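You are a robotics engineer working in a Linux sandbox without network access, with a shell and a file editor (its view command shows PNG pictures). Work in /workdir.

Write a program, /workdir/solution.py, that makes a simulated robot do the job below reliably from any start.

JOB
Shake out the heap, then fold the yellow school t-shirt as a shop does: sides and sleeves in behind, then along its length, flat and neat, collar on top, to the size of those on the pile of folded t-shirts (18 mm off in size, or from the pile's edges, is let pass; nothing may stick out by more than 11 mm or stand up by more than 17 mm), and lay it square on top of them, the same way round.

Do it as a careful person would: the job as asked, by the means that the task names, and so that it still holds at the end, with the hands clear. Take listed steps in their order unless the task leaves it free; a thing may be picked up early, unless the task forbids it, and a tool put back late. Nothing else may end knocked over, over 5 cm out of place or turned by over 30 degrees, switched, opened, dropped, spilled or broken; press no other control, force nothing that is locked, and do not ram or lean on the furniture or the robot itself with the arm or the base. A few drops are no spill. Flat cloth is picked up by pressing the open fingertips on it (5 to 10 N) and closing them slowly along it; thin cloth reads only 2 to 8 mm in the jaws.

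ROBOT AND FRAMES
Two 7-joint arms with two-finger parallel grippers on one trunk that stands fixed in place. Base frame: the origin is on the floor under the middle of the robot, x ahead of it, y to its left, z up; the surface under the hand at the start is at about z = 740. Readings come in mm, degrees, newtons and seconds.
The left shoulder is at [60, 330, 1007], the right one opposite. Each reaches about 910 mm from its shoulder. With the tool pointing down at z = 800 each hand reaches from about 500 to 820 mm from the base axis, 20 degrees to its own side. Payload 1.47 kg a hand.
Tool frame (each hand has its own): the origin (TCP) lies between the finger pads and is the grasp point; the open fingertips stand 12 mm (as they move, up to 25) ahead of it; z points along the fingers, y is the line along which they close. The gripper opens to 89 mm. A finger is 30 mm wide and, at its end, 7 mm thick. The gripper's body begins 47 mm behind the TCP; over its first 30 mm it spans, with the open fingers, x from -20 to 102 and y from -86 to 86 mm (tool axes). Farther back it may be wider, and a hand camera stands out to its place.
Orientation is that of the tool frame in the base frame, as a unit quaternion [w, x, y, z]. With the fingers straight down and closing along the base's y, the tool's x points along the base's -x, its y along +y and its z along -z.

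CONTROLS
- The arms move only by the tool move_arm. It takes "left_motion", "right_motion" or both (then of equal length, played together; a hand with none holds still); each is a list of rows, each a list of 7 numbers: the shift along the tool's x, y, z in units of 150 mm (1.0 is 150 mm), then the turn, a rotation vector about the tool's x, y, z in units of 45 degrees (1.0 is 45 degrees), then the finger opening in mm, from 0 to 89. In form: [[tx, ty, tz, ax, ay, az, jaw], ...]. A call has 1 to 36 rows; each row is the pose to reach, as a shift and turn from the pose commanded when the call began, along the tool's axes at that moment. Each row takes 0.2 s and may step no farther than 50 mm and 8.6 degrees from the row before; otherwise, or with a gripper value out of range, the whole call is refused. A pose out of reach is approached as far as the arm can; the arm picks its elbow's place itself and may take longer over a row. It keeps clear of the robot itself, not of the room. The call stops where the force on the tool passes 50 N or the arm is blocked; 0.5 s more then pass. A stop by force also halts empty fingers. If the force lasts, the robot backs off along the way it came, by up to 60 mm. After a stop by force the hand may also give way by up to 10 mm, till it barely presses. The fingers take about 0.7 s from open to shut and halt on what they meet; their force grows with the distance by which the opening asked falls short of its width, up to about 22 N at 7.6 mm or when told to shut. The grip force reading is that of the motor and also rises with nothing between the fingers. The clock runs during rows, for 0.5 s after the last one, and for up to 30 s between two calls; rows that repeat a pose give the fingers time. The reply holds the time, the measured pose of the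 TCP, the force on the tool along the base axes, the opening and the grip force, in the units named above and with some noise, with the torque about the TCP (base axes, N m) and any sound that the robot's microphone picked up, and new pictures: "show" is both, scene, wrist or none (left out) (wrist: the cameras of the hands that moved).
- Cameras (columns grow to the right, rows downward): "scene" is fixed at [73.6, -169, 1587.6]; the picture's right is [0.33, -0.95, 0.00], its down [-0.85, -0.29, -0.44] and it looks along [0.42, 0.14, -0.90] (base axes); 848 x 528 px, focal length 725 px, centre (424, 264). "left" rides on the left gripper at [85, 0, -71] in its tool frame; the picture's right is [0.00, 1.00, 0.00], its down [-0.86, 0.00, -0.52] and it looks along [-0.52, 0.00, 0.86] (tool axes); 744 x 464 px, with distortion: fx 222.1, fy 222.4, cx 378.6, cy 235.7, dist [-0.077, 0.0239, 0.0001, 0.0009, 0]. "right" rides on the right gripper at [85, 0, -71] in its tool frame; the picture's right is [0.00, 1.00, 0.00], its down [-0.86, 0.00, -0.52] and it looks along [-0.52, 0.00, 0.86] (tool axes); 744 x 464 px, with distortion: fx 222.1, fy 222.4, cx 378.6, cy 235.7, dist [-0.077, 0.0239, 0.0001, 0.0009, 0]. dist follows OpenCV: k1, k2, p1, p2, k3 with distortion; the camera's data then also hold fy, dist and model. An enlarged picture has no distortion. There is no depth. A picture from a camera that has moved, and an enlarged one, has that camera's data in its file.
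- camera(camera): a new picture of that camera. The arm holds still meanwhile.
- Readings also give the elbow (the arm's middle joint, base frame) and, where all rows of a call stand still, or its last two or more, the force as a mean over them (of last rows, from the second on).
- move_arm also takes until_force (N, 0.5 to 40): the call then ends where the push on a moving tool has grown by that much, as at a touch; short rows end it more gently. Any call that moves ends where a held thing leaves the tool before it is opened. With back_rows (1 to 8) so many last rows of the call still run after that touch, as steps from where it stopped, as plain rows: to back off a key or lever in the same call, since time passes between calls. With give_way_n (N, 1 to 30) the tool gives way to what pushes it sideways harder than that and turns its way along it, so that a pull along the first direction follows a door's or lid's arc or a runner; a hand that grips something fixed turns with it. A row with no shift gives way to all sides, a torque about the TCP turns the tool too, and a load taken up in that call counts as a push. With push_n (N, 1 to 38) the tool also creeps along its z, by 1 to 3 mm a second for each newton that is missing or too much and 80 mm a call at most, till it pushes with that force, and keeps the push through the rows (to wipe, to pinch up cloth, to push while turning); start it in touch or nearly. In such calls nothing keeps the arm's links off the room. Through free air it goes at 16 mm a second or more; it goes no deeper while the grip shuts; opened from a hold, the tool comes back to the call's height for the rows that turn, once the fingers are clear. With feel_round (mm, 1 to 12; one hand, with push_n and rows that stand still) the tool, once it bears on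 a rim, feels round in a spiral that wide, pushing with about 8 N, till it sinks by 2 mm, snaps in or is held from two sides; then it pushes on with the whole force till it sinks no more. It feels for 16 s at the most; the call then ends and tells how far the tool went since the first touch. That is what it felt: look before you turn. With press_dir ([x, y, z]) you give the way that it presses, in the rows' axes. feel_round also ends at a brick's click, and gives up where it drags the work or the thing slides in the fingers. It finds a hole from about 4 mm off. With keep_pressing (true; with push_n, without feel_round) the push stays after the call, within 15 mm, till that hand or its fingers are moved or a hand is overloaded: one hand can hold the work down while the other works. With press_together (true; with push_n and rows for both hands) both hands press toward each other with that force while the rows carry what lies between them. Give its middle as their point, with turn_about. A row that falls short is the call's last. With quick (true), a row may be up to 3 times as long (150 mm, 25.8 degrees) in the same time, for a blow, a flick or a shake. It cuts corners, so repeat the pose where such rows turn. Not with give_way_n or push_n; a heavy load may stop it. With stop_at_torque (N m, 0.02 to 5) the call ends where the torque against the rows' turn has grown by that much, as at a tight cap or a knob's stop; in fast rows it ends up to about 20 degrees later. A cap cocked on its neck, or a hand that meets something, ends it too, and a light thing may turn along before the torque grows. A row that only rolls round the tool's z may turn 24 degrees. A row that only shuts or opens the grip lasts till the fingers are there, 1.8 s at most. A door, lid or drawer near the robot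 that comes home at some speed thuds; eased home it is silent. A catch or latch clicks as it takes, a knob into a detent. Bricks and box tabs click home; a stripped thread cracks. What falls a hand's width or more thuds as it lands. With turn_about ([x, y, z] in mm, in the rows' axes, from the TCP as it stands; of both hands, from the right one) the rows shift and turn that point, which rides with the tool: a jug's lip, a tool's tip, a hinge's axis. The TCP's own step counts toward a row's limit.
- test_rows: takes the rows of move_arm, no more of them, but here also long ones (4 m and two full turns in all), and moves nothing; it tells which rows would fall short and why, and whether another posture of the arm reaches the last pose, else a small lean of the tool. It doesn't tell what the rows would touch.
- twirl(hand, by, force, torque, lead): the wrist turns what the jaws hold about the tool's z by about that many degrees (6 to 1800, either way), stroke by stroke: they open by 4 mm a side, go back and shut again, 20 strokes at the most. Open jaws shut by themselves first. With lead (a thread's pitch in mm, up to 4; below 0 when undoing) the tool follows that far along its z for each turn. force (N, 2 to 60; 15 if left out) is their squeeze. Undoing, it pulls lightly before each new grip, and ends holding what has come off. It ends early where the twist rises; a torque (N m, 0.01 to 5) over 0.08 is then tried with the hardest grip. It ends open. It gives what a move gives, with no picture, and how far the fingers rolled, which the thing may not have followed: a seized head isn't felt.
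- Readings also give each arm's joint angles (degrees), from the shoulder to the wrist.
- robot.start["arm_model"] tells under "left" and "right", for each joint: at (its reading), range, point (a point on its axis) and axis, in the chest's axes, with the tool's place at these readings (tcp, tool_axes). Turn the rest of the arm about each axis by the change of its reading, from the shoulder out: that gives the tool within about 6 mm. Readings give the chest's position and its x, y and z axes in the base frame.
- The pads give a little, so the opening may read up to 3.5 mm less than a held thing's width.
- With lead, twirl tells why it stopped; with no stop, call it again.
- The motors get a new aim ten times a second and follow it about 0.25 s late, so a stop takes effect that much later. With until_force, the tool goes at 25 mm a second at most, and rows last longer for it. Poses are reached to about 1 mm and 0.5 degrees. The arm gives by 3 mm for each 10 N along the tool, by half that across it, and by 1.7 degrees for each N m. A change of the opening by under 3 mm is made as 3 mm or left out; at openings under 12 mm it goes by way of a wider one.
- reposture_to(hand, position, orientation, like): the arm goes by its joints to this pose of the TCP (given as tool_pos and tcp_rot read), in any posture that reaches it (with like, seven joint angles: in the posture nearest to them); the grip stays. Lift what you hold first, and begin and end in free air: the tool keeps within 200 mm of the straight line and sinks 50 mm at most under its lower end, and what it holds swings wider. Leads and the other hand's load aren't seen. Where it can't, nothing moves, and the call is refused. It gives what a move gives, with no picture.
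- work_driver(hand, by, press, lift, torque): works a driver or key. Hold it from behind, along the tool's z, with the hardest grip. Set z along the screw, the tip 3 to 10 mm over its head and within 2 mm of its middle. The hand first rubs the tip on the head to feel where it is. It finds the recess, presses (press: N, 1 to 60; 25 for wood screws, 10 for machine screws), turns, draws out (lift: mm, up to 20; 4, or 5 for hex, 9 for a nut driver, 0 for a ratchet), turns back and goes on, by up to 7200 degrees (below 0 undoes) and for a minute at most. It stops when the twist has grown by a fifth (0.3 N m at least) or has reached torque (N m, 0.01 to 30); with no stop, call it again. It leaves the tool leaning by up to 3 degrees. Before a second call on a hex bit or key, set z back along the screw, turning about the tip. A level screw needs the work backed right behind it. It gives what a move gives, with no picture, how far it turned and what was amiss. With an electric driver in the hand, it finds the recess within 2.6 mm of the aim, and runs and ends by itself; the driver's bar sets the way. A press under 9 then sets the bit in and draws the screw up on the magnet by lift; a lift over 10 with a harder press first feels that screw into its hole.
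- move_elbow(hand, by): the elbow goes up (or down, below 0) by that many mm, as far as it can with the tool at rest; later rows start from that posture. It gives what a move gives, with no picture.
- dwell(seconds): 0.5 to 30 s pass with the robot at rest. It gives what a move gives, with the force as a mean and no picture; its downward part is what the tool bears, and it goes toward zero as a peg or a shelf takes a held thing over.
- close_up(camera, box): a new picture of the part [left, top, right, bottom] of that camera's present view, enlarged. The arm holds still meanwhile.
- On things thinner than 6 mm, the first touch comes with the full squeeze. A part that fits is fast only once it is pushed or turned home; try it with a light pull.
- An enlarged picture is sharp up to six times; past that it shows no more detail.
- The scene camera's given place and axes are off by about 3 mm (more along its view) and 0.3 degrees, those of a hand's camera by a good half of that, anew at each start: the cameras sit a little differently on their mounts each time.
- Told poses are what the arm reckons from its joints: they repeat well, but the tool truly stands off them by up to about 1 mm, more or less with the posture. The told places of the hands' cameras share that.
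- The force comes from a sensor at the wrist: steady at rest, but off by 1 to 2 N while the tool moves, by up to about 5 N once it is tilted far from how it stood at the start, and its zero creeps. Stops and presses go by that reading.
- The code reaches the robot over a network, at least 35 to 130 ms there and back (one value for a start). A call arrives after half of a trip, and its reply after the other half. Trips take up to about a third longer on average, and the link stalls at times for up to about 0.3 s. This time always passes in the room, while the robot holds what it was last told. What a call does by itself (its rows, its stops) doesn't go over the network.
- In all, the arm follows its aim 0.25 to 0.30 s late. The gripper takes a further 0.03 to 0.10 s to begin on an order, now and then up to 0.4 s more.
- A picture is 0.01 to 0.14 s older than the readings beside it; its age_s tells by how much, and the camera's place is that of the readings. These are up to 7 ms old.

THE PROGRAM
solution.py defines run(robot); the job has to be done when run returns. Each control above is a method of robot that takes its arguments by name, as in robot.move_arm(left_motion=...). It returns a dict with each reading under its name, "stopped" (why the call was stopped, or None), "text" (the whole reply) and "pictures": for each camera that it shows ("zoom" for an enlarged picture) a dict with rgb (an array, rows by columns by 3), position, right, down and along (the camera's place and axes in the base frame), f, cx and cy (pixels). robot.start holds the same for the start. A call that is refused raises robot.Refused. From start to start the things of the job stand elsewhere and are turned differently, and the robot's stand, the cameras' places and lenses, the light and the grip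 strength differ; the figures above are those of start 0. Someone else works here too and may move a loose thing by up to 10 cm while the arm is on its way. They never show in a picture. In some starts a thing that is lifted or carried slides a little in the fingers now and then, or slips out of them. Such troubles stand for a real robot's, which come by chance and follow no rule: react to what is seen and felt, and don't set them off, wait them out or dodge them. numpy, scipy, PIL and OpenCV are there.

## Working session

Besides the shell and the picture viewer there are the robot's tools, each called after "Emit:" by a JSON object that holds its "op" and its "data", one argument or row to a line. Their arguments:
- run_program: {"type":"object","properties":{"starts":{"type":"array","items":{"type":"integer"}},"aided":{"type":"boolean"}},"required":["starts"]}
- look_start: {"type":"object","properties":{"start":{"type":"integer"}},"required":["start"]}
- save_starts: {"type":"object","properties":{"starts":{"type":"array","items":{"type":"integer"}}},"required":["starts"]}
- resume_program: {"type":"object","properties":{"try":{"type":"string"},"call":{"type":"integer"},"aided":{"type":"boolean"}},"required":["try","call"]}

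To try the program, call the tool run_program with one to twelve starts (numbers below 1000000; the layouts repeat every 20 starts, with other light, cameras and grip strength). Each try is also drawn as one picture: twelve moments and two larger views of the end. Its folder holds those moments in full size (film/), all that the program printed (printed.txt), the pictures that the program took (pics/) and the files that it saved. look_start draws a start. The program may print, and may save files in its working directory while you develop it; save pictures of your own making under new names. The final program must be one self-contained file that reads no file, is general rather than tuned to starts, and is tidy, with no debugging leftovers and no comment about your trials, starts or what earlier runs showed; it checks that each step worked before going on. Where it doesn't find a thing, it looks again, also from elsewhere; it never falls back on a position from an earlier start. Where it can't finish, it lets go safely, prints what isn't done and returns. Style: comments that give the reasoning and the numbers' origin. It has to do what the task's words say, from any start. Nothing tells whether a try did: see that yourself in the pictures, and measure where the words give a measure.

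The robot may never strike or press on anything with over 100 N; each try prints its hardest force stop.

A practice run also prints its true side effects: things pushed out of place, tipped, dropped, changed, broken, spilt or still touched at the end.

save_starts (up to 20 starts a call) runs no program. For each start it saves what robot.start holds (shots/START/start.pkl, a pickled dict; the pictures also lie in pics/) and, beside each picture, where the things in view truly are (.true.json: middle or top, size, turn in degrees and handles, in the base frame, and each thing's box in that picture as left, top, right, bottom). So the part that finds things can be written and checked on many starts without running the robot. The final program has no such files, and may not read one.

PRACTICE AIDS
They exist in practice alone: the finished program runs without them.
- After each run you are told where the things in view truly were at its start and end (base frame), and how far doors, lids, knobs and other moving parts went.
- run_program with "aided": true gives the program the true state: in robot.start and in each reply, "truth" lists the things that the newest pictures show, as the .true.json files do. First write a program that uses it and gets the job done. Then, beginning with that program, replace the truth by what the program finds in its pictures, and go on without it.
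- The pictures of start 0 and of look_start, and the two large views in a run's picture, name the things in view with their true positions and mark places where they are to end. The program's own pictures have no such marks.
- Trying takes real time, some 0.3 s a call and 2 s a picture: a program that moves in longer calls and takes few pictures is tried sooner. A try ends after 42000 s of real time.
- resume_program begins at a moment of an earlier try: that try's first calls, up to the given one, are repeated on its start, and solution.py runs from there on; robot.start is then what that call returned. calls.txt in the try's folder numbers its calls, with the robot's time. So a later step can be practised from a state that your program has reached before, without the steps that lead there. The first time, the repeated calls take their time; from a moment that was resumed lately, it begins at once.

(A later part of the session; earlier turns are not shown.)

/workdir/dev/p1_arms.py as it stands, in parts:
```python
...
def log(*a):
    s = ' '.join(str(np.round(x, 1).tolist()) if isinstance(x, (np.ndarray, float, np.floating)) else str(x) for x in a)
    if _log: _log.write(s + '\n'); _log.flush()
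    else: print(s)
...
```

```bash
cd /workdir; python - <<'E'
import glob,re
for d in sorted(glob.glob('runs/014_start*')):
    L=open(d+'/log.txt').read().split('\n'); print('==',d[-2:],L[0])
    last=None;press=None
    for i,l in enumerate(L):
        if l.startswith('PINCH'): last=l; press=None
        if l.startswith('PRESS'): press=l
        if l.startswith('  #') and ('force' in l or 'block' in l or 'stop' in l):
            print('  ',last[:130],'|',press and press.split(' ',2)[2]); print('     ',l[:150])
            for k in (1,2):
                if L[i+k].startswith('      '): print('   ',L[i+k][:170])
E
```

```text
== 60 VAR {'top': 0, 'bite': 18, 'shoulder': 22}
   PINCH tail [('right', [377.0, 71.0], -255, [0.0, 0.0])] | [6.8]
        #15 rows 29 t 38.8 dt 3.1 real 151 gap 319 stopped in row 11 (left hand): the force on the tool changed by as much as was asked; the commanded pose 
          left [480.0, 420.0, 1150.0, 270.0, 0.0, 0.0, 0.0] off [-0.1, -117.1, 0.4] open 4.7 F [0.1, -2.8, -0.4]
          right [480.0, -240.0, 1150.0, -270.0, 0.0, 0.0, 0.0] off [0.2, 50.2, -0.2] open 3.9 F [-0.2, 2.3, -0.4]
   PINCH tail [('right', [473.0, 111.0], -252, [0.0, 0.0])] | [4.9]
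        #29 rows 29 t 70.0 dt 3.0 real 138 gap 281 stopped in row 10 (right hand): the force on the tool changed by as much as was asked; the commanded pose
          left [480.0, 402.5, 1150.0, 270.0, 0.0, 0.0, 0.0] off [0.4, -121.5, 0.1] open 4.3 F [0.4, -2.5, -0.6]
          right [480.0, -240.0, 1150.0, -270.0, 0.0, 0.0, 0.0] off [-0.1, 64.3, -0.3] open 4.3 F [0.2, 2.0, -0.1]
   PINCH tail [('right', [378.0, 20.0], -276, [0.0, 0.0])] | [4.3]
        #43 rows 25 t 99.7 dt 2.9 real 95 gap 370 stopped in row 11 (left hand): the force on the tool changed by as much as was asked; the commanded pose n
          left [480.0, 420.0, 1150.0, 270.0, 0.0, 0.0, 0.0] off [0.4, -93.7, -0.5] open 3.9 F [0.3, -2.5, -0.3]
          right [480.0, -240.0, 1150.0, -270.0, 0.0, 0.0, 0.0] off [-0.4, 29.8, 0.6] open 4.3 F [0.1, 2.3, -0.6]
   PINCH tail [('right', [409.0, 42.0], -281, [0.0, 0.0])] | [5.7]
        #75 rows 26 t 177.7 dt 2.8 real 64 gap 347 stopped in row 9 (left hand): the force on the tool changed by as much as was asked; the commanded pose n
          left [480.0, 420.0, 1150.0, 270.0, 0.0, 0.0, 0.0] off [0.2, -109.4, 0.1] open 2.7 F [0.6, -2.3, 0.0]
          right [480.0, -240.0, 1150.0, -270.0, 0.0, 0.0, 0.0] off [0.2, 41.0, -0.8] open 5.5 F [0.4, 2.2, -0.8]
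== 61 VAR {'top': 1, 'bite': 18, 'shoulder': 26}
   PINCH tail [('right', [367.0, 24.0], -272, [0.0, 0.0])] | [4.4]
        #15 rows 25 t 37.8 dt 2.9 real 127 gap 367 stopped in row 10 (left hand): the force on the tool changed by as much as was asked; the commanded pose 
          left [480.0, 420.0, 1150.0, 270.0, 0.0, 0.0, 0.0] off [0.2, -95.9, -0.5] open 6.0 F [-0.4, -2.9, -0.5]
          right [480.0, -240.0, 1150.0, -270.0, 0.0, 0.0, 0.0] off [0.7, 31.1, 0.6] open 4.0 F [0.3, 3.0, -0.2]
   PINCH hem [('left', [631.0, 237.0], 275, [-6.0, -0.0]), ('right', [655.0, -60.0], -265, [-6.0, -0.0])] | [3.3, 3.5]
        #28 rows 1 t 64.8 dt 0.8 real 21 gap 472 stopped in row 1 (left hand): the force on the tool passed its limit at 70 N (the readings are from after t
          left [480.0, 310.0, 1120.0, 270.0, 0.0, -12.0, 89.0] off [-6.9, -50.0, -0.4] open 83.5 F [-0.8, -24.5, 0.2]
          right [480.0, -230.0, 1120.0, -270.0, 0.0, 12.0, 89.0] off [-11.9, 48.4, 1.3] open 88.3 F [-1.5, 24.2, -1.4]
== 62 VAR {'top': 0, 'bite': 18, 'shoulder': 30}
   PINCH tail [('right', [484.0, 90.0], -258, [0.0, 0.0])] | [5.5]
        #15 rows 30 t 37.6 dt 3.1 real 155 gap 304 stopped in row 11 (left hand): the force on the tool changed by as much as was asked; the commanded pose 
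          left [480.0, 420.0, 1150.0, 270.0, 0.0, 0.0, 0.0] off [0.0, -122.3, -0.5] open 6.1 F [-0.4, -2.1, -0.2]
          right [480.0, -240.0, 1150.0, -270.0, 0.0, 0.0, 0.0] off [0.5, 56.5, -1.0] open 5.6 F [-0.5, 2.5, -0.2]
   PINCH tail [('right', [476.0, -20.0], -258, [0.0, 0.0])] | [3.8]
        #29 rows 21 t 68.6 dt 3.9 real 136 gap 410 stopped in row 14 (left hand): the force on the tool changed by as much as was asked; the commanded pose 
          left [480.0, 420.0, 1150.0, 270.0, 0.0, 0.0, 0.0] off [0.4, -51.9, -0.5] open 5.1 F [-0.5, -2.6, -0.7]
          right [480.0, -240.0, 1150.0, -270.0, 0.0, 0.0, 0.0] off [-0.1, 12.1, -0.3] open 4.0 F [-0.3, 3.2, -0.1]
   PINCH hem [('left', [265.0, 172.0], 268, [6.0, -0.0]), ('right', [261.0, -119.0], -272, [6.0, -0.0])] | [7.6, 7.6]
        #43 rows 6 t 95.0 dt 0.9 real 31 gap 181 stopped in row 2 (right hand): the force on the tool passed its limit at 58 N (the readings are from after 
          left [262.4, 171.6, 777.9, 268.2, 6.0, -0.2, 0.0] off [-15.6, 0.4, -11.1] open 12.0 F [-0.1, -0.4, 1.4]
          right [258.4, -119.1, 777.9, -271.8, 6.0, -0.2, 0.0] off [-16.1, 1.1, -11.6] open 25.3 F [-1.1, 0.4, 2.6]
   PINCH length [('left', [300.0, 133.0], 268, [8.0, -0.0]), ('right', [300.0, -43.0], -272, [8.0, -0.0])] | [4.2, 7.2]
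        #80 rows 6 t 160.9 dt 1.0 real 30 gap 66 stopped in row 2 (right hand): the force on the tool passed its limit at 67 N (the readings are from after 
          left [296.6, 133.4, 777.9, 268.4, 8.0, -0.2, 0.0] off [-16.9, -0.9, -10.0] open 15.2 F [-0.3, -0.4, 3.4]
          right [296.5, -43.1, 777.9, -271.6, 8.0, -0.2, 0.0] off [-17.0, 3.8, -10.4] open 14.1 F [-0.6, -0.6, 4.1]
== 63 VAR {'top': 1, 'bite': 18, 'shoulder': 22}
   PINCH tail [('right', [416.0, 88.0], -283, [0.0, 0.0])] | [3.1]
        #15 rows 30 t 37.2 dt 3.2 real 145 gap 301 stopped in row 10 (left hand): the force on the tool changed by as much as was asked; the commanded pose 
          left [480.0, 420.0, 1150.0, 270.0, 0.0, 0.0, 0.0] off [-0.1, -128.4, -0.4] open 7.3 F [-0.2, -2.8, -0.5]
          right [480.0, -240.0, 1150.0, -270.0, 0.0, 0.0, 0.0] off [-0.5, 58.9, -0.2] open 3.9 F [-0.1, 2.5, -0.3]
   PINCH tail [('right', [418.0, 7.0], -284, [0.0, 0.0])] | [7.5]
        #35 rows 24 t 86.6 dt 2.3 real 86 gap 380 stopped in row 7 (right hand): the force on the tool changed by as much as was asked; the commanded pose n
          left [480.0, 420.0, 1150.0, 270.0, 0.0, 0.0, 0.0] off [-0.1, -109.4, -0.8] open 4.5 F [0.2, -2.7, -0.5]
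          right [480.0, -240.0, 1150.0, -270.0, 0.0, 0.0, 0.0] off [0.1, 32.1, 0.5] open 6.7 F [0.1, 2.5, -0.3]
   PINCH tail [('right', [441.0, 72.0], -278, [0.0, 0.0])] | [6.0]
        #49 rows 29 t 119.7 dt 2.8 real 83 gap 317 stopped in row 9 (left hand): the force on the tool changed by as much as was asked; the commanded pose n
          left [480.0, 420.0, 1150.0, 270.0, 0.0, 0.0, 0.0] off [0.5, -130.0, -0.6] open 5.6 F [0.0, -2.5, -0.5]
          right [480.0, -240.0, 1150.0, -270.0, 0.0, 0.0, 0.0] off [-0.3, 55.6, 0.3] open 4.5 F [0.2, 2.3, -0.4]
   PINCH tail [('right', [410.0, -1.0], -290, [0.0, 0.0])] | [3.9]
        #63 rows 23 t 155.2 dt 3.3 real 80 gap 389 stopped in row 11 (right hand): the force on the tool changed by as much as was asked; the commanded pose
          left [480.0, 420.0, 1150.0, 270.0, 0.0, 0.0, 0.0] off [0.8, -78.6, -0.5] open 3.6 F [-0.4, -2.6, -0.2]
          right [480.0, -240.0, 1150.0, -270.0, 0.0, 0.0, 0.0] off [0.4, 21.8, 0.5] open 3.6 F [0.1, 2.9, -0.4]
== 64 VAR {'top': 0, 'bite': 22, 'shoulder': 26}
   PINCH tail [('right', [426.0, 113.0], -288, [0.0, 0.0])] | [4.7]
        #15 rows 29 t 38.6 dt 3.6 real 186 gap 276 stopped in row 13 (left hand): the force on the tool changed by as much as was asked; the commanded pose 
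          left [480.0, 396.9, 1150.0, 270.0, 0.0, 0.0, 0.0] off [-0.5, -105.3, -0.2] open 7.2 F [0.1, -3.3, -0.6]
          right [480.0, -240.0, 1150.0, -270.0, 0.0, 0.0, 0.0] off [-0.7, 58.8, 0.8] open 4.6 F [0.2, 2.8, -0.1]
   PINCH hem [('left', [271.0, 180.0], 272, [6.0, 0.0]), ('right', [273.0, -100.0], -268, [6.0, 0.0])] | [14.3, 14.3]
        #35 rows 6 t 81.7 dt 0.9 real 32 gap 171 stopped in row 2 (left hand): the force on the tool passed its limit at 109 N (the readings are from after 
          left [268.4, 180.0, 777.9, 271.9, 6.0, 0.2, 0.0] off [-13.4, -1.8, -11.5] open 11.8 F [1.0, -1.1, 4.1]
          right [270.4, -100.5, 777.9, -268.1, 6.0, 0.2, 0.0] off [-16.4, 1.7, -11.3] open 12.5 F [-0.2, -0.1, 1.7]
   PINCH hem [('left', [271.0, 185.0], 272, [6.0, 0.0]), ('right', [273.0, -98.0], -268, [6.0, 0.0])] | [5.7, 11.7]
        #44 rows 6 t 94.3 dt 1.0 real 37 gap 172 stopped in row 3 (left hand): the force on the tool passed its limit at 50 N (the readings are from after t
          left [268.4, 184.5, 777.9, 272.4, 6.0, 0.3, 0.0] off [-14.6, -1.7, -11.1] open 4.6 F [0.4, -0.9, 2.2]
          right [270.4, -97.8, 777.9, -267.6, 6.0, 0.3, 0.0] off [-13.3, 1.1, -11.2] open 2.7 F [0.4, 0.3, 2.3]
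   PINCH hem [('left', [267.0, 192.0], 273, [6.0, 0.0]), ('right', [275.0, -95.0], -267, [6.0, 0.0])] | [7.0, 11.8]
        #53 rows 6 t 107.5 dt 1.2 real 41 gap 177 stopped in row 4 (left hand): the force on the tool passed its limit at 62 N (the readings are from after 
          left [264.4, 191.8, 777.9, 272.6, 6.0, 0.3, 0.0] off [-8.1, -1.7, -11.2] open 4.9 F [0.5, -0.4, 2.1]
          right [272.4, -94.8, 777.9, -267.4, 6.0, 0.3, 0.0] off [-3.2, 1.2, -11.0] open 3.0 F [0.3, -0.7, 5.0]
   PINCH tail [('right', [405.0, 113.0], -285, [0.0, 0.0])] | [7.0]
        #68 rows 29 t 137.8 dt 2.6 real 112 gap 276 stopped in row 9 (left hand): the force on the tool changed by as much as was asked; the commanded pose 
          left [480.0, 396.9, 1150.0, 270.0, 0.0, 0.0, 0.0] off [0.1, -125.3, 0.2] open 4.2 F [0.3, -2.9, -0.1]
          right [480.0, -240.0, 1150.0, -270.0, 0.0, 0.0, 0.0] off [-0.2, 69.4, -0.8] open 9.1 F [0.2, 2.6, -0.3]
   PINCH hemfold [('left', [275.0, 185.0], 180, [0.0, -6.0])] | [12.7]
        #82 rows 6 t 164.9 dt 0.9 real 20 gap 450 stopped in row 2 (left hand): the force on the tool passed its limit at 60 N (the readings are from after 
          left [274.7, 187.7, 777.9, 180.5, 0.0, -6.0, 0.0] off [1.0, 19.9, -11.3] open 29.3 F [0.3, -0.5, 2.7]
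   PINCH hemfold [('right', [277.0, -119.0], -180, [-0.0, 6.0])] | [7.9]
        #86 rows 6 t 172.7 dt 1.0 real 24 gap 391 stopped in row 3 (right hand): the force on the tool passed its limit at 50 N (the readings are from after
          right [277.2, -121.7, 777.9, -179.5, -0.0, 6.0, 0.0] off [2.0, -16.4, -10.5] open 4.6 F [0.4, 0.0, 3.2]
   PINCH hemfold [('left', [276.0, 185.0], 180, [0.0, -6.0])] | [6.9]
        #95 rows 6 t 182.8 dt 0.9 real 23 gap 451 stopped in row 2 (left hand): the force on the tool passed its limit at 50 N (the readings are from after 
          left [276.1, 187.7, 777.9, 180.5, 0.0, -6.0, 0.0] off [-0.5, 20.1, -11.1] open 29.6 F [0.3, -0.5, 1.5]
   PINCH hemfold [('left', [272.0, 189.0], 180, [0.0, -6.0])] | [4.9]
        #108 rows 6 t 200.4 dt 1.0 real 26 gap 453 stopped in row 3 (left hand): the force on the tool passed its limit at 50 N (the readings are from after
          left [272.3, 191.7, 777.9, 180.5, 0.0, -6.0, 0.0] off [0.5, 13.4, -11.0] open 2.7 F [0.7, -0.6, 2.4]
== 65 VAR {'top': 1, 'bite': 22, 'shoulder': 30}
   PINCH tail [('right', [362.0, 33.0], -284, [0.0, 0.0])] | [8.1]
        #15 rows 25 t 38.5 dt 3.0 real 126 gap 358 stopped in row 10 (left hand): the force on the tool changed by as much as was asked; the commanded pose 
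          left [480.0, 420.0, 1150.0, 270.0, 0.0, 0.0, 0.0] off [0.0, -102.2, -0.2] open 5.2 F [0.0, -2.6, 0.0]
          right [480.0, -240.0, 1150.0, -270.0, 0.0, 0.0, 0.0] off [0.2, 34.6, 0.1] open 4.3 F [0.3, 3.0, -0.3]
   PINCH hem [('left', [253.0, 179.0], 271, [6.0, 0.0]), ('right', [259.0, -103.0], -269, [6.0, 0.0])] | [4.0, 11.9]
        #29 rows 6 t 66.3 dt 1.0 real 46 gap 172 stopped in row 2 (right hand): the force on the tool passed its limit at 50 N (the readings are from after 
          left [250.4, 179.0, 777.9, 271.4, 6.0, 0.1, 0.0] off [-16.9, -0.9, -10.8] open 11.5 F [0.1, 0.3, 1.7]
          right [256.4, -102.6, 777.9, -268.6, 6.0, 0.1, 0.0] off [-17.6, 0.2, -10.5] open 25.6 F [0.0, -0.2, 0.3]
   PINCH hem [('left', [253.0, 181.0], 271, [6.0, 0.0]), ('right', [260.0, -106.0], -269, [6.0, 0.0])] | [7.2, 9.2]
        #38 rows 6 t 80.5 dt 0.9 real 35 gap 177 stopped in row 3 (left hand): the force on the tool passed its limit at 56 N (the readings are from after t
          left [250.4, 180.7, 777.9, 270.8, 6.0, 0.1, 0.0] off [-15.2, -0.5, -11.0] open 4.3 F [-0.1, 0.1, 1.5]
          right [257.2, -106.4, 777.9, -269.2, 6.0, 0.1, 0.0] off [-14.7, 1.0, -10.3] open 4.8 F [0.2, 0.0, 0.8]
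   PINCH hem [('left', [279.0, 181.0], 271, [6.0, 0.0]), ('right', [271.0, -94.0], -269, [6.0, 0.0])] | [14.2, 15.5]
        #53 rows 6 t 108.2 dt 0.9 real 35 gap 165 stopped in row 2 (left hand): the force on the tool passed its limit at 68 N (the readings are from after 
          left [276.4, 180.6, 777.9, 270.7, 6.0, 0.1, 0.0] off [-14.7, -1.4, -11.1] open 12.4 F [0.6, -0.1, 1.5]
          right [268.4, -94.5, 777.9, -269.3, 6.0, 0.1, 0.0] off [-15.5, 1.3, -10.6] open 12.0 F [0.5, -0.1, 1.8]
   PINCH hem [('left', [277.0, 176.0], 270, [6.0, 0.0]), ('right', [267.0, -94.0], -270, [6.0, 0.0])] | [7.8, 14.0]
        #62 rows 6 t 121.5 dt 1.0 real 38 gap 160 stopped in row 3 (left hand): the force on the tool passed its limit at 54 N (the readings are from after 
          left [274.4, 176.1, 777.9, 270.3, 6.0, 0.0, 0.0] off [-15.0, -0.4, -11.3] open 4.3 F [0.0, 0.6, 2.3]
          right [264.4, -94.1, 777.9, -269.7, 6.0, 0.0, 0.0] off [-14.0, 2.6, -10.5] open 4.8 F [0.8, 0.4, 2.6]
   PINCH hemfold [('right', [284.0, -99.0], -182, [0.0, 6.0])] | [7.9]
        #81 rows 6 t 155.5 dt 1.0 real 27 gap 376 stopped in row 3 (right hand): the force on the tool passed its limit at 58 N (the readings are from after
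          right [284.2, -101.9, 777.9, -182.2, 0.2, 6.0, 0.0] off [-0.2, -18.1, -9.9] open 2.9 F [0.1, 1.3, 2.6]
   PINCH hemfold [('right', [282.0, -99.0], -182, [0.0, 6.0])] | [5.2]
        #90 rows 6 t 165.6 dt 1.1 real 28 gap 375 stopped in row 3 (right hand): the force on the tool passed its limit at 66 N (the readings are from after
          right [281.9, -101.5, 777.9, -182.2, 0.2, 6.0, 0.0] off [-0.4, -16.6, -10.5] open 3.6 F [-0.2, 0.9, 0.8]
   PINCH hemfold [('right', [279.0, -109.0], -182, [0.0, 6.0])] | [8.1]
        #99 rows 6 t 175.9 dt 1.0 real 27 gap 383 stopped in row 2 (right hand): the force on the tool passed its limit at 52 N (the readings are from after
          right [279.3, -111.6, 777.9, -182.2, 0.2, 6.0, 0.0] off [-1.8, -19.7, -10.4] open 23.6 F [0.1, 0.2, 0.6]
== 66 VAR {'top': 0, 'bite': 22, 'shoulder': 22}
   PINCH tail [('right', [425.0, 184.0], -266, [0.0, 0.0])] | [1.5]
        #15 rows 23 t 39.0 dt 2.8 real 137 gap 207 stopped in row 10 (right hand): the force on the tool changed by as much as was asked; the commanded pose
          left [480.0, 326.1, 1150.0, 270.0, 0.0, 0.0, 0.0] off [-0.2, -89.1, 0.2] open 6.7 F [0.1, -2.4, -0.6]
          right [480.0, -240.0, 1150.0, -270.0, 0.0, 0.0, 0.0] off [-0.5, 86.0, -1.2] open 3.6 F [0.1, 2.4, -0.4]
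   PINCH hem [('left', [263.0, 149.0], 267, [6.0, -0.0]), ('right', [251.0, -77.0], -273, [6.0, -0.0])] | [5.7, 9.7]
        #29 rows 6 t 67.2 dt 1.0 real 40 gap 116 stopped in row 2 (right hand): the force on the tool passed its limit at 98 N (the readings are from after 
          left [260.4, 149.2, 777.9, 267.1, 6.0, -0.3, 0.0] off [-12.9, -1.2, -9.7] open 10.4 F [-0.3, -0.2, 2.2]
          right [248.4, -76.8, 777.9, -272.9, 6.0, -0.3, 0.0] off [-15.1, 2.6, -11.3] open 16.5 F [-0.2, -0.3, 1.1]
< truncated lines 134-149 >
...270.0, 0.0, 0.0, 0.0] off [-0.1, 80.7, -1.0] open 5.3 F [0.2, 2.4, -0.2]
== 67 VAR {'top': 1, 'bite': 22, 'shoulder': 26}
   PINCH tail [('right', [375.0, 16.0], -280, [0.0, 0.0])] | [4.5]
        #15 rows 24 t 38.4 dt 2.9 real 124 gap 374 stopped in row 10 (right hand): the force on the tool changed by as much as was asked; the commanded pose
          left [480.0, 420.0, 1150.0, 270.0, 0.0, 0.0, 0.0] off [1.2, -96.4, 0.7] open 5.3 F [0.3, -3.0, -0.6]
          right [480.0, -240.0, 1150.0, -270.0, 0.0, 0.0, 0.0] off [-0.3, 29.4, 0.2] open 5.9 F [-0.1, 2.1, 0.1]
   PINCH hem [('left', [259.0, 200.0], 272, [6.0, 0.0]), ('right', [265.0, -96.0], -268, [6.0, 0.0])] | [6.7, 9.7]
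        #29 rows 6 t 68.2 dt 0.9 real 42 gap 186 stopped in row 2 (right hand): the force on the tool passed its limit at 50 N (the readings are from after 
          left [256.8, 199.9, 777.9, 271.6, 6.0, 0.2, 0.0] off [-17.3, -1.7, -10.6] open 11.7 F [0.5, -0.5, 1.8]
          right [262.4, -95.9, 777.9, -268.4, 6.0, 0.2, 0.0] off [-17.2, 0.0, -11.1] open 23.1 F [-1.0, 0.6, 2.6]
   PINCH hem [('left', [259.0, 191.0], 272, [6.0, 0.0]), ('right', [265.0, -94.0], -268, [6.0, 0.0])] | [4.7, 12.2]
        #38 rows 6 t 82.9 dt 0.9 real 27 gap 175 stopped in row 2 (right hand): the force on the tool passed its limit at 66 N (the readings are from after 
          left [256.4, 191.2, 777.9, 272.2, 6.0, 0.2, 0.0] off [-16.6, -1.7, -10.6] open 12.3 F [1.4, -0.7, 2.0]
          right [262.4, -94.1, 777.9, -267.8, 6.0, 0.2, 0.0] off [-17.3, 0.5, -11.1] open 24.4 F [-0.6, -0.5, 2.8]
   PINCH hem [('left', [271.0, 194.0], 270, [6.0, -0.0]), ('right', [263.0, -101.0], -270, [6.0, -0.0])] | [4.8, 12.7]
        #53 rows 6 t 109.9 dt 0.9 real 32 gap 185 stopped in row 2 (right hand): the force on the tool passed its limit at 50 N (the readings are from after
          left [268.4, 194.2, 777.9, 269.7, 6.0, -0.0, 0.0] off [-17.0, -0.7, -11.3] open 11.7 F [0.3, -0.8, 1.6]
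          right [260.4, -100.7, 777.9, -270.3, 6.0, -0.0, 0.0] off [-17.4, 1.1, -11.1] open 23.1 F [-0.7, 0.3, 3.0]
   PINCH hem [('left', [271.0, 179.0], 270, [6.0, -0.0]), ('right', [261.0, -103.0], -270, [6.0, -0.0])] | [6.6, 13.4]
        #62 rows 6 t 123.0 dt 1.3 real 42 gap 172 stopped in row 4 (right hand): the force on the tool passed its limit at 73 N (the readings are from after
          left [268.4, 179.5, 777.9, 269.9, 6.0, -0.0, 0.0] off [-6.0, -1.2, -11.8] open 5.3 F [1.3, -1.0, 2.4]
          right [258.4, -102.6, 777.9, -270.1, 6.0, -0.0, 0.0] off [-5.5, 1.6, -11.1] open 2.4 F [-1.3, 0.4, 4.9]
   PINCH hem [('left', [273.0, 186.0], 272, [6.0, 0.0]), ('right', [265.0, -101.0], -268, [6.0, 0.0])] | [6.9, 11.5]
        #71 rows 6 t 135.9 dt 0.9 real 30 gap 178 stopped in row 2 (right hand): the force on the tool passed its limit at 59 N (the readings are from after
          left [270.4, 186.1, 777.9, 271.7, 6.0, 0.2, 0.0] off [-17.3, -0.8, -11.6] open 11.7 F [0.3, -1.2, 1.8]
          right [262.4, -101.5, 777.9, -268.3, 6.0, 0.2, 0.0] off [-16.2, 0.5, -11.2] open 24.9 F [-0.3, -0.7, 3.2]
   PINCH hemfold [('left', [282.0, 201.0], 179, [-0.0, -6.0])] | [10.4]
        #86 rows 6 t 162.3 dt 0.9 real 23 gap 468 stopped in row 2 (left hand): the force on the tool passed its limit at 65 N (the readings are from after 
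          left [281.6, 203.8, 777.9, 179.0, -0.1, -6.0, 0.0] off [0.9, 20.2, -12.0] open 32.3 F [0.7, -0.5, -0.4]
   PINCH hemfold [('right', [276.0, -107.0], -181, [0.0, 6.0])] | [6.2]
        #90 rows 6 t 169.8 dt 1.0 real 24 gap 380 stopped in row 2 (right hand): the force on the tool passed its limit at 50 N (the readings are from after
          right [276.0, -109.8, 777.9, -181.0, 0.1, 6.0, 0.0] off [-0.6, -19.9, -11.0] open 20.9 F [0.0, -0.4, 0.8]
== 68 VAR {'top': 0, 'bite': 22, 'shoulder': 30}
   PINCH tail [('right', [490.0, 89.0], -256, [0.0, 0.0])] | [5.4]
        #15 rows 30 t 39.0 dt 3.1 real 146 gap 305 stopped in row 10 (left hand): the force on the tool changed by as much as was asked; the commanded pose 
          left [480.0, 420.0, 1150.0, 270.0, 0.0, 0.0, 0.0] off [0.0, -124.3, -0.5] open 4.9 F [0.2, -2.5, -0.2]
          right [480.0, -240.0, 1150.0, -270.0, 0.0, 0.0, 0.0] off [0.0, 55.8, 0.4] open 5.9 F [0.1, 2.6, -0.3]
   PINCH hem [('left', [349.0, 222.0], 256, [6.0, -1.0]), ('right', [282.0, -57.0], -284, [6.0, -1.0])] | [14.4, 12.5]
        #29 rows 6 t 66.2 dt 1.0 real 36 gap 176 stopped in row 2 (left hand): the force on the tool passed its limit at 83 N (the readings are from after t
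          left [346.6, 222.3, 777.9, 255.9, 5.8, -1.5, 0.0] off [-13.6, 3.5, -10.6] open 11.5 F [0.9, -0.4, 1.8]
          right [279.9, -56.2, 777.9, -284.1, 5.8, -1.5, 0.0] off [-17.0, 5.1, -11.2] open 12.1 F [0.9, -0.6, 1.7]
   PINCH hem [('left', [259.0, 164.0], 272, [6.0, 0.0]), ('right', [267.0, -137.0], -268, [6.0, 0.0])] | [15.1, 8.2]
        #56 rows 6 t 127.1 dt 0.9 real 26 gap 191 stopped in row 2 (right hand): the force on the tool passed its limit at 54 N (the readings are from after
          left [256.4, 164.4, 777.9, 271.9, 6.0, 0.2, 0.0] off [-16.2, -1.8, -10.5] open 12.4 F [0.7, 0.0, 0.8]
          right [264.4, -136.6, 777.9, -268.1, 6.0, 0.2, 0.0] off [-16.6, 0.0, -11.1] open 27.2 F [-0.2, 0.3, 1.4]
   PINCH hemfold [('left', [257.0, 164.0], 183, [0.0, -6.0])] | [5.8]
        #65 rows 6 t 138.5 dt 0.9 real 21 gap 424 stopped in row 2 (left hand): the force on the tool passed its limit at 50 N (the readings are from after 
          left [257.0, 166.3, 777.9, 183.4, 0.4, -6.0, 0.0] off [-1.9, 19.6, -10.9] open 28.8 F [0.2, -0.7, 1.5]
   PINCH hemfold [('right', [275.0, -137.0], -177, [-0.0, 6.0])] | [7.8]
        #69 rows 6 t 144.9 dt 0.9 real 19 gap 407 stopped in row 2 (right hand): the force on the tool passed its limit at 65 N (the readings are from after
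          right [275.2, -139.8, 777.9, -176.6, -0.4, 6.0, 0.0] off [1.2, -19.0, -11.1] open 18.0 F [0.0, -0.4, 1.1]
   PINCH hemfold [('left', [257.0, 166.0], 183, [0.0, -6.0])] | [7.4]
        #78 rows 6 t 156.5 dt 1.0 real 18 gap 426 stopped in row 2 (left hand): the force on the tool passed its limit at 76 N (the readings are from after 
          left [257.3, 168.2, 777.9, 183.4, 0.4, -6.0, 0.0] off [-1.3, 18.7, -11.0] open 23.6 F [0.1, 1.9, 3.2]
   PINCH hemfold [('left', [254.0, 166.0], 183, [0.0, -6.0])] | [6.6]
        #91 rows 6 t 173.5 dt 0.9 real 22 gap 424 stopped in row 2 (left hand): the force on the tool passed its limit at 66 N (the readings are from after 
          left [253.7, 168.2, 777.9, 183.4, 0.4, -6.0, 0.0] off [-1.3, 19.8, -11.0] open 29.5 F [-0.4, -0.5, 2.1]
== 69 VAR {'top': 1, 'bite': 22, 'shoulder': 22}
   PINCH tail [('right', [365.0, 28.0], -281, [0.0, 0.0])] | [5.2]
        #15 rows 25 t 39.0 dt 2.8 real 133 gap 363 stopped in row 9 (left hand): the force on the tool changed by as much as was asked; the commanded pose n
          left [480.0, 420.0, 1150.0, 270.0, 0.0, 0.0, 0.0] off [0.0, -104.5, -0.4] open 4.8 F [-0.2, -1.7, -0.5]
          right [480.0, -240.0, 1150.0, -270.0, 0.0, 0.0, 0.0] off [0.0, 35.2, 0.2] open 4.4 F [-0.3, 2.1, -0.3]
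   PINCH hem [('left', [265.0, 188.0], 271, [6.0, 0.0]), ('right', [271.0, -104.0], -269, [6.0, 0.0])] | [7.1, 7.1]
        #29 rows 6 t 67.0 dt 1.0 real 49 gap 181 stopped in row 2 (right hand): the force on the tool passed its limit at 62 N (the readings are from after 
          left [262.4, 187.5, 777.9, 271.4, 6.0, 0.1, 0.0] off [-15.9, 0.1, -11.0] open 11.8 F [-0.3, 0.0, 0.4]
          right [268.4, -103.8, 777.9, -268.6, 6.0, 0.1, 0.0] off [-16.2, 1.4, -11.2] open 11.8 F [0.0, 0.8, 2.5]
   PINCH hem [('left', [265.0, 185.0], 272, [6.0, 0.0]), ('right', [271.0, -106.0], -268, [6.0, 0.0])] | [7.7, 10.4]
        #38 rows 6 t 79.2 dt 1.0 real 33 gap 181 stopped in row 2 (left hand): the force on the tool passed its limit at 66 N (the readings are from after t
          left [262.4, 185.1, 777.9, 271.8, 6.0, 0.2, 0.0] off [-16.0, -1.3, -11.4] open 11.5 F [0.4, 0.2, 2.5]
          right [268.4, -106.1, 777.9, -268.2, 6.0, 0.2, 0.0] off [-10.9, 1.1, -11.7] open 11.8 F [-0.9, -1.1, 6.1]
   PINCH hem [('left', [273.0, 188.0], 271, [6.0, 0.0]), ('right', [275.0, -115.0], -269, [6.0, 0.0])] | [15.3, 22.0]
        #53 rows 6 t 107.0 dt 1.0 real 36 gap 193 stopped in row 2 (left hand): the force on the tool passed its limit at 104 N (the readings are from after
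          left [270.4, 187.8, 777.9, 270.8, 6.0, 0.1, 0.0] off [-14.0, -1.0, -11.5] open 11.8 F [-0.8, 0.0, 3.5]
          right [272.4, -115.0, 777.9, -269.2, 6.0, 0.1, 0.0] off [-9.0, 2.1, -11.6] open 11.8 F [-0.2, 0.0, 3.9]
   PINCH hem [('left', [277.0, 185.0], 271, [6.0, 0.0]), ('right', [279.0, -109.0], -269, [6.0, 0.0])] | [7.1, 9.1]
        #62 rows 6 t 120.7 dt 1.1 real 33 gap 184 stopped in row 3 (right hand): the force on the tool passed its limit at 86 N (the readings are from after
          left [274.4, 185.0, 777.9, 271.2, 6.0, 0.1, 0.0] off [-14.0, -0.6, -10.7] open 4.4 F [-0.3, -0.1, 1.0]
          right [276.4, -108.6, 777.9, -268.8, 6.0, 0.1, 0.0] off [-14.6, 0.6, -11.5] open 4.8 F [0.4, 0.1, 2.2]
   PINCH hem [('left', [271.0, 181.0], 271, [6.0, 0.0]), ('right', [271.0, -107.0], -269, [6.0, 0.0])] | [5.9, 9.9]
        #71 rows 6 t 132.7 dt 1.0 real 31 gap 179 stopped in row 2 (left hand): the force on the tool passed its limit at 56 N (the readings are from after 
          left [268.4, 181.3, 777.9, 270.7, 6.0, 0.1, 0.0] off [-16.2, -0.5, -11.1] open 27.4 F [0.2, 0.4, 2.8]
          right [268.4, -107.4, 777.9, -269.3, 6.0, 0.1, 0.0] off [-14.4, 1.5, -11.0] open 12.6 F [0.3, -0.3, 1.8]
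   PINCH tail [('right', [372.0, -2.0], -264, [0.0, 0.0])] | [5.0]
        #86 rows 23 t 164.6 dt 3.2 real 93 gap 392 stopped in row 12 (left hand): the force on the tool changed by as much as was asked; the commanded pose 
          left [480.0, 420.0, 1150.0, 270.0, 0.0, 0.0, 0.0] off [0.0, -75.7, -0.4] open 4.4 F [-0.1, -2.8, -0.7]
          right [480.0, -240.0, 1150.0, -270.0, 0.0, 0.0, 0.0] off [0.6, 22.4, 0.2] open 6.3 F [-0.2, 2.7, -0.4]
== 70 VAR {'top': 0, 'bite': 22, 'shoulder': 26}
   PINCH tail [('right', [417.0, 15.0], -288, [0.0, 0.0])] | [5.2]
        #15 rows 24 t 38.7 dt 2.3 real 119 gap 373 stopped in row 7 (left hand): the force on the tool changed by as much as was asked; the commanded pose n
          left [480.0, 420.0, 1150.0, 270.0, 0.0, 0.0, 0.0] off [-0.3, -113.0, -0.7] open 4.8 F [0.1, -2.4, -0.5]
          right [480.0, -240.0, 1150.0, -270.0, 0.0, 0.0, 0.0] off [0.0, 35.1, -0.9] open 6.0 F [0.0, 2.4, -0.4]
   PINCH tail [('right', [358.0, 195.0], -284, [0.0, 0.0])] | [5.4]
        #35 rows 22 t 89.0 dt 2.9 real 131 gap 203 stopped in row 9 (right hand): the force on the tool changed by as much as was asked; the commanded pose 
          left [480.0, 320.9, 1150.0, 270.0, 0.0, 0.0, 0.0] off [0.1, -87.0, -0.1] open 7.6 F [0.2, -2.3, -0.4]
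          right [480.0, -240.0, 1150.0, -270.0, 0.0, 0.0, 0.0] off [-0.1, 88.0, -1.1] open 6.4 F [-0.2, 2.0, -0.3]
   PINCH tail [('right', [411.0, -26.0], -280, [0.0, 0.0])] | [6.6]
        #49 rows 21 t 123.2 dt 3.6 real 85 gap 413 stopped in row 13 (left hand): the force on the tool changed by as much as was asked; the commanded pose 
          left [480.0, 420.0, 1150.0, 270.0, 0.0, 0.0, 0.0] off [-0.4, -58.3, -0.6] open 4.0 F [0.1, -2.8, -0.7]
          right [480.0, -240.0, 1150.0, -270.0, 0.0, 0.0, 0.0] off [0.2, 13.5, -1.1] open 4.8 F [-0.3, 2.7, -0.3]
   PINCH hem [('left', [275.0, 173.0], 268, [6.0, -0.0]), ('right', [263.0, -113.0], -272, [6.0, -0.0])] | [7.3, 17.3]
        #63 rows 6 t 151.8 dt 1.1 real 29 gap 176 stopped in row 3 (left hand): the force on the tool passed its limit at 50 N (the readings are from after 
          left [272.4, 173.2, 777.9, 267.7, 6.0, -0.2, 0.0] off [-11.4, 0.1, -10.9] open 2.8 F [0.4, -0.8, 3.3]
          right [260.5, -112.9, 777.9, -272.3, 6.0, -0.2, 0.0] off [-6.0, 4.1, -11.6] open 2.4 F [-1.3, 0.2, 11.6]
   PINCH hem [('left', [281.0, 176.0], 266, [6.0, -0.0]), ('right', [265.0, -105.0], -274, [6.0, -0.0])] | [6.8, 10.1]
        #72 rows 6 t 164.2 dt 1.1 real 24 gap 171 stopped in row 3 (left hand): the force on the tool passed its limit at 62 N (the readings are from after 
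          left [278.4, 175.7, 777.9, 266.3, 6.0, -0.4, 0.0] off [-14.3, 0.3, -10.6] open 4.4 F [0.2, 0.1, 1.2]
          right [262.4, -105.1, 777.9, -273.7, 6.0, -0.4, 0.0] off [-10.4, 2.1, -10.8] open 3.6 F [0.2, 0.1, 1.9]
   PINCH hem [('left', [275.0, 171.0], 267, [6.0, -0.0]), ('right', [263.0, -102.0], -273, [6.0, -0.0])] | [8.7, 9.5]
        #81 rows 6 t 177.2 dt 1.0 real 25 gap 164 stopped in row 3 (left hand): the force on the tool passed its limit at 54 N (the readings are from after 
          left [272.4, 171.4, 777.9, 266.9, 6.0, -0.3, 0.0] off [-14.9, 0.3, -11.0] open 24.0 F [0.8, 0.1, 2.6]
          right [260.4, -102.1, 777.9, -273.1, 6.0, -0.3, 0.0] off [-13.8, 2.4, -11.0] open 4.0 F [0.2, -1.3, 3.0]
== 71 VAR {'top': 1, 'bite': 22, 'shoulder': 30}
   PINCH tail [('right', [354.0, 26.0], -276, [0.0, 0.0])] | [5.6]
        #15 rows 25 t 38.3 dt 3.0 real 136 gap 366 stopped in row 11 (right hand): the force on the tool changed by as much as was asked; the commanded pose
          left [480.0, 420.0, 1150.0, 270.0, 0.0, 0.0, 0.0] off [-0.3, -94.9, -0.8] open 4.8 F [-0.1, -2.9, -0.4]
          right [480.0, -240.0, 1150.0, -270.0, 0.0, 0.0, 0.0] off [0.4, 32.1, 0.3] open 4.5 F [0.2, 3.0, -0.3]
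   PINCH tail [('right', [448.0, 82.0], -276, [0.0, 0.0])] | [4.2]
        #47 rows 30 t 117.5 dt 3.2 real 107 gap 307 stopped in row 11 (right hand): the force on the tool changed by as much as was asked; the commanded pos
          left [480.0, 420.0, 1150.0, 270.0, 0.0, 0.0, 0.0] off [-0.2, -124.1, -0.4] open 3.6 F [0.0, -3.1, -0.5]
          right [480.0, -240.0, 1150.0, -270.0, 0.0, 0.0, 0.0] off [-0.3, 55.8, -0.4] open 3.9 F [0.0, 3.1, -0.7]
   PINCH hem [('left', [265.0, 193.0], 269, [6.0, -0.0]), ('right', [264.0, -105.0], -271, [6.0, -0.0])] | [6.5, 10.1]
        #67 rows 6 t 160.1 dt 0.9 real 28 gap 188 stopped in row 2 (right hand): the force on the tool passed its limit at 73 N (the readings are from after
          left [262.4, 193.1, 777.9, 269.3, 6.0, -0.1, 0.0] off [-15.9, -0.0, -10.3] open 11.1 F [-0.1, 0.2, 2.8]
          right [261.4, -105.2, 777.9, -270.7, 6.0, -0.1, 0.0] off [-16.3, 1.3, -11.3] open 24.9 F [0.7, -0.1, 0.0]
   PINCH hem [('left', [255.0, 191.0], 271, [6.0, 0.0]), ('right', [265.0, -112.0], -269, [6.0, 0.0])] | [6.9, 9.7]
        #76 rows 6 t 173.5 dt 0.9 real 24 gap 193 stopped in row 2 (left hand): the force on the tool passed its limit at 58 N (the readings are from after 
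          left [252.5, 190.9, 777.9, 270.6, 6.0, 0.1, 0.0] off [-16.8, -1.0, -11.2] open 23.7 F [-1.7, -0.9, 3.4]
          right [262.4, -111.8, 777.9, -269.4, 6.0, 0.1, 0.0] off [-17.1, 1.4, -11.1] open 10.5 F [0.8, 0.1, 2.3]
```

```bash
cd /workdir; cat > dev/pinches.py <<'E'
import glob,re,sys,ast,numpy as np,collections
def load(n):
    rows=[]
    for d in sorted(glob.glob(f'runs/{n:03d}_start*')):
        L=open(d+'/log.txt').read().split('\n'); G=None
        for i,l in enumerate(L):
            if l.startswith('PINCH'): t=l.split(' ')[1]; G=ast.literal_eval(l.split(' ',2)[2]); k=0
            if l.startswith('PRESS'):
                P=ast.literal_eval(l.split(' ',2)[2]); nx=L[i+1]; m=re.search(r'\((\w+) hand\).*limit at (\d+)',nx)
                H=next((ast.literal_eval(x.split(' ',2)[2]) for x in L[i+1:i+5] if x.startswith('HELD')),[None]*2)
                if len(P)==len(G):
                    for g,p,h in zip(G,P,H): rows.append(dict(s=d[-2:],t=t,hand=g[0],x=g[1][0],y=g[1][1],p=p,k=k,stop=int(m[2]) if m and m[1]==g[0] else (-1 if m else 0),h=h))
                k+=1
    return rows
if __name__=='__main__':
    R=load(int(sys.argv[1])); B=collections.defaultdict(list)
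    for r in R: B[r['t'],r['hand'],int(r['x']//100)].append(r)
    for k in sorted(B):
        v=B[k]; print(k,len(v),'stops',sum(r['stop']>0 for r in v),'other',sum(r['stop']<0 for r in v),'press',np.percentile([r['p'] for r in v],[0,50,100]).round(0),'held',[r['h'] for r in v if r['h'] is not None][:9])
E
python dev/pinches.py 14
```

```text
('hem', 'left', 2) 29 stops 13 other 13 press [ 4.  7. 15.] held [3.5, 1.9, 3.3]
('hem', 'left', 3) 3 stops 1 other 0 press [ 5.  7. 14.] held [3.9, 4.3]
('hem', 'left', 5) 5 stops 0 other 0 press [3. 3. 4.] held [2.0, 1.7, 3.0, 3.9, 2.0]
('hem', 'left', 6) 6 stops 0 other 0 press [3. 3. 4.] held [1.6, 3.6, 2.0, 4.1, 2.7, 3.6]
('hem', 'left', 7) 3 stops 0 other 0 press [2. 3. 4.] held [2.0, 3.6, 3.6]
('hem', 'right', 2) 31 stops 13 other 14 press [ 5. 10. 22.] held [2.0, 1.9, 4.9, 2.7]
('hem', 'right', 3) 2 stops 0 other 0 press [6. 6. 7.] held [3.9, 5.2]
('hem', 'right', 5) 1 stops 0 other 0 press [4. 4. 4.] held [2.0]
('hem', 'right', 6) 9 stops 0 other 0 press [3. 3. 5.] held [1.9, 2.0, 4.6, 2.4, 2.8, 2.0, 3.3, 2.4, 2.1]
('hem', 'right', 7) 3 stops 0 other 0 press [4. 5. 8.] held [2.3, 2.3, 3.6]
('hemfold', 'left', 2) 9 stops 7 other 0 press [ 3.  7. 13.] held [2.4, 2.4]
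('hemfold', 'left', 6) 1 stops 0 other 0 press [3. 3. 3.] held [2.4]
('hemfold', 'right', 2) 9 stops 6 other 0 press [4. 6. 8.] held [2.3, 2.4, 1.6]
('hemfold', 'right', 6) 1 stops 0 other 0 press [2. 2. 2.] held [2.4]
('length', 'left', 3) 1 stops 0 other 1 press [4. 4. 4.] held []
('length', 'left', 6) 1 stops 0 other 0 press [2. 2. 2.] held [2.4]
('length', 'right', 3) 1 stops 1 other 0 press [7. 7. 7.] held []
('length', 'right', 6) 1 stops 0 other 0 press [3. 3. 3.] held [4.4]
('shoulders', 'left', 3) 6 stops 0 other 0 press [3. 3. 9.] held [2.4, 2.3, 4.3, 3.3, 2.8, 3.6]
('shoulders', 'left', 6) 7 stops 0 other 0 press [2. 2. 3.] held [2.3, 3.1, 3.1, 3.3, 4.4, 2.3, 3.3]
('shoulders', 'right', 3) 1 stops 0 other 0 press [7. 7. 7.] held [5.1]
('shoulders', 'right', 5) 1 stops 0 other 0 press [3. 3. 3.] held [2.3]
('shoulders', 'right', 6) 11 stops 0 other 0 press [0. 2. 4.] held [2.4, 2.7, 3.1, 2.4, 2.9, 3.3, 2.3, 2.9, 3.0]
('sleevefold', 'left', 4) 1 stops 0 other 0 press [3. 3. 3.] held [2.4]
('sleevefold', 'left', 5) 1 stops 0 other 0 press [2. 2. 2.] held [4.0]
('sleevefold', 'right', 4) 1 stops 0 other 0 press [2. 2. 2.] held [2.4]
('sleevefold', 'right', 5) 1 stops 0 other 0 press [3. 3. 3.] held [3.3]
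('tail', 'right', 3) 10 stops 0 other 0 press [4. 5. 8.] held [4.3, 4.3, 4.0, 4.8, 5.3, 5.9, 4.4, 6.3, 6.4]
('tail', 'right', 4) 17 stops 0 other 0 press [2. 5. 8.] held [5.5, 5.5, 6.1, 4.0, 3.9, 6.7, 4.5, 3.6, 4.9]
('tip', 'left', 3) 9 stops 0 other 0 press [1. 7. 9.] held [4.3, 6.0, 6.0, 8.1, 4.5, 5.9, 5.2, 4.8, 5.1]
('tip', 'left', 4) 8 stops 0 other 0 press [ 3.  6. 12.] held [6.4, 8.4, 5.6, 3.6, 8.0, 2.5, 5.2, 9.2]
('tip', 'left', 5) 4 stops 0 other 0 press [2. 5. 6.] held [5.9, 4.3, 4.0, 3.6]
('tip', 'left', 6) 4 stops 0 other 0 press [2. 4. 4.] held [5.1, 4.2, 6.7, 4.4]
('tip', 'left', 7) 2 stops 0 other 0 press [2. 3. 4.] held [2.7, 4.5]
('tow', 'right', 4) 1 stops 0 other 0 press [7. 7. 7.] held [4.0]
```

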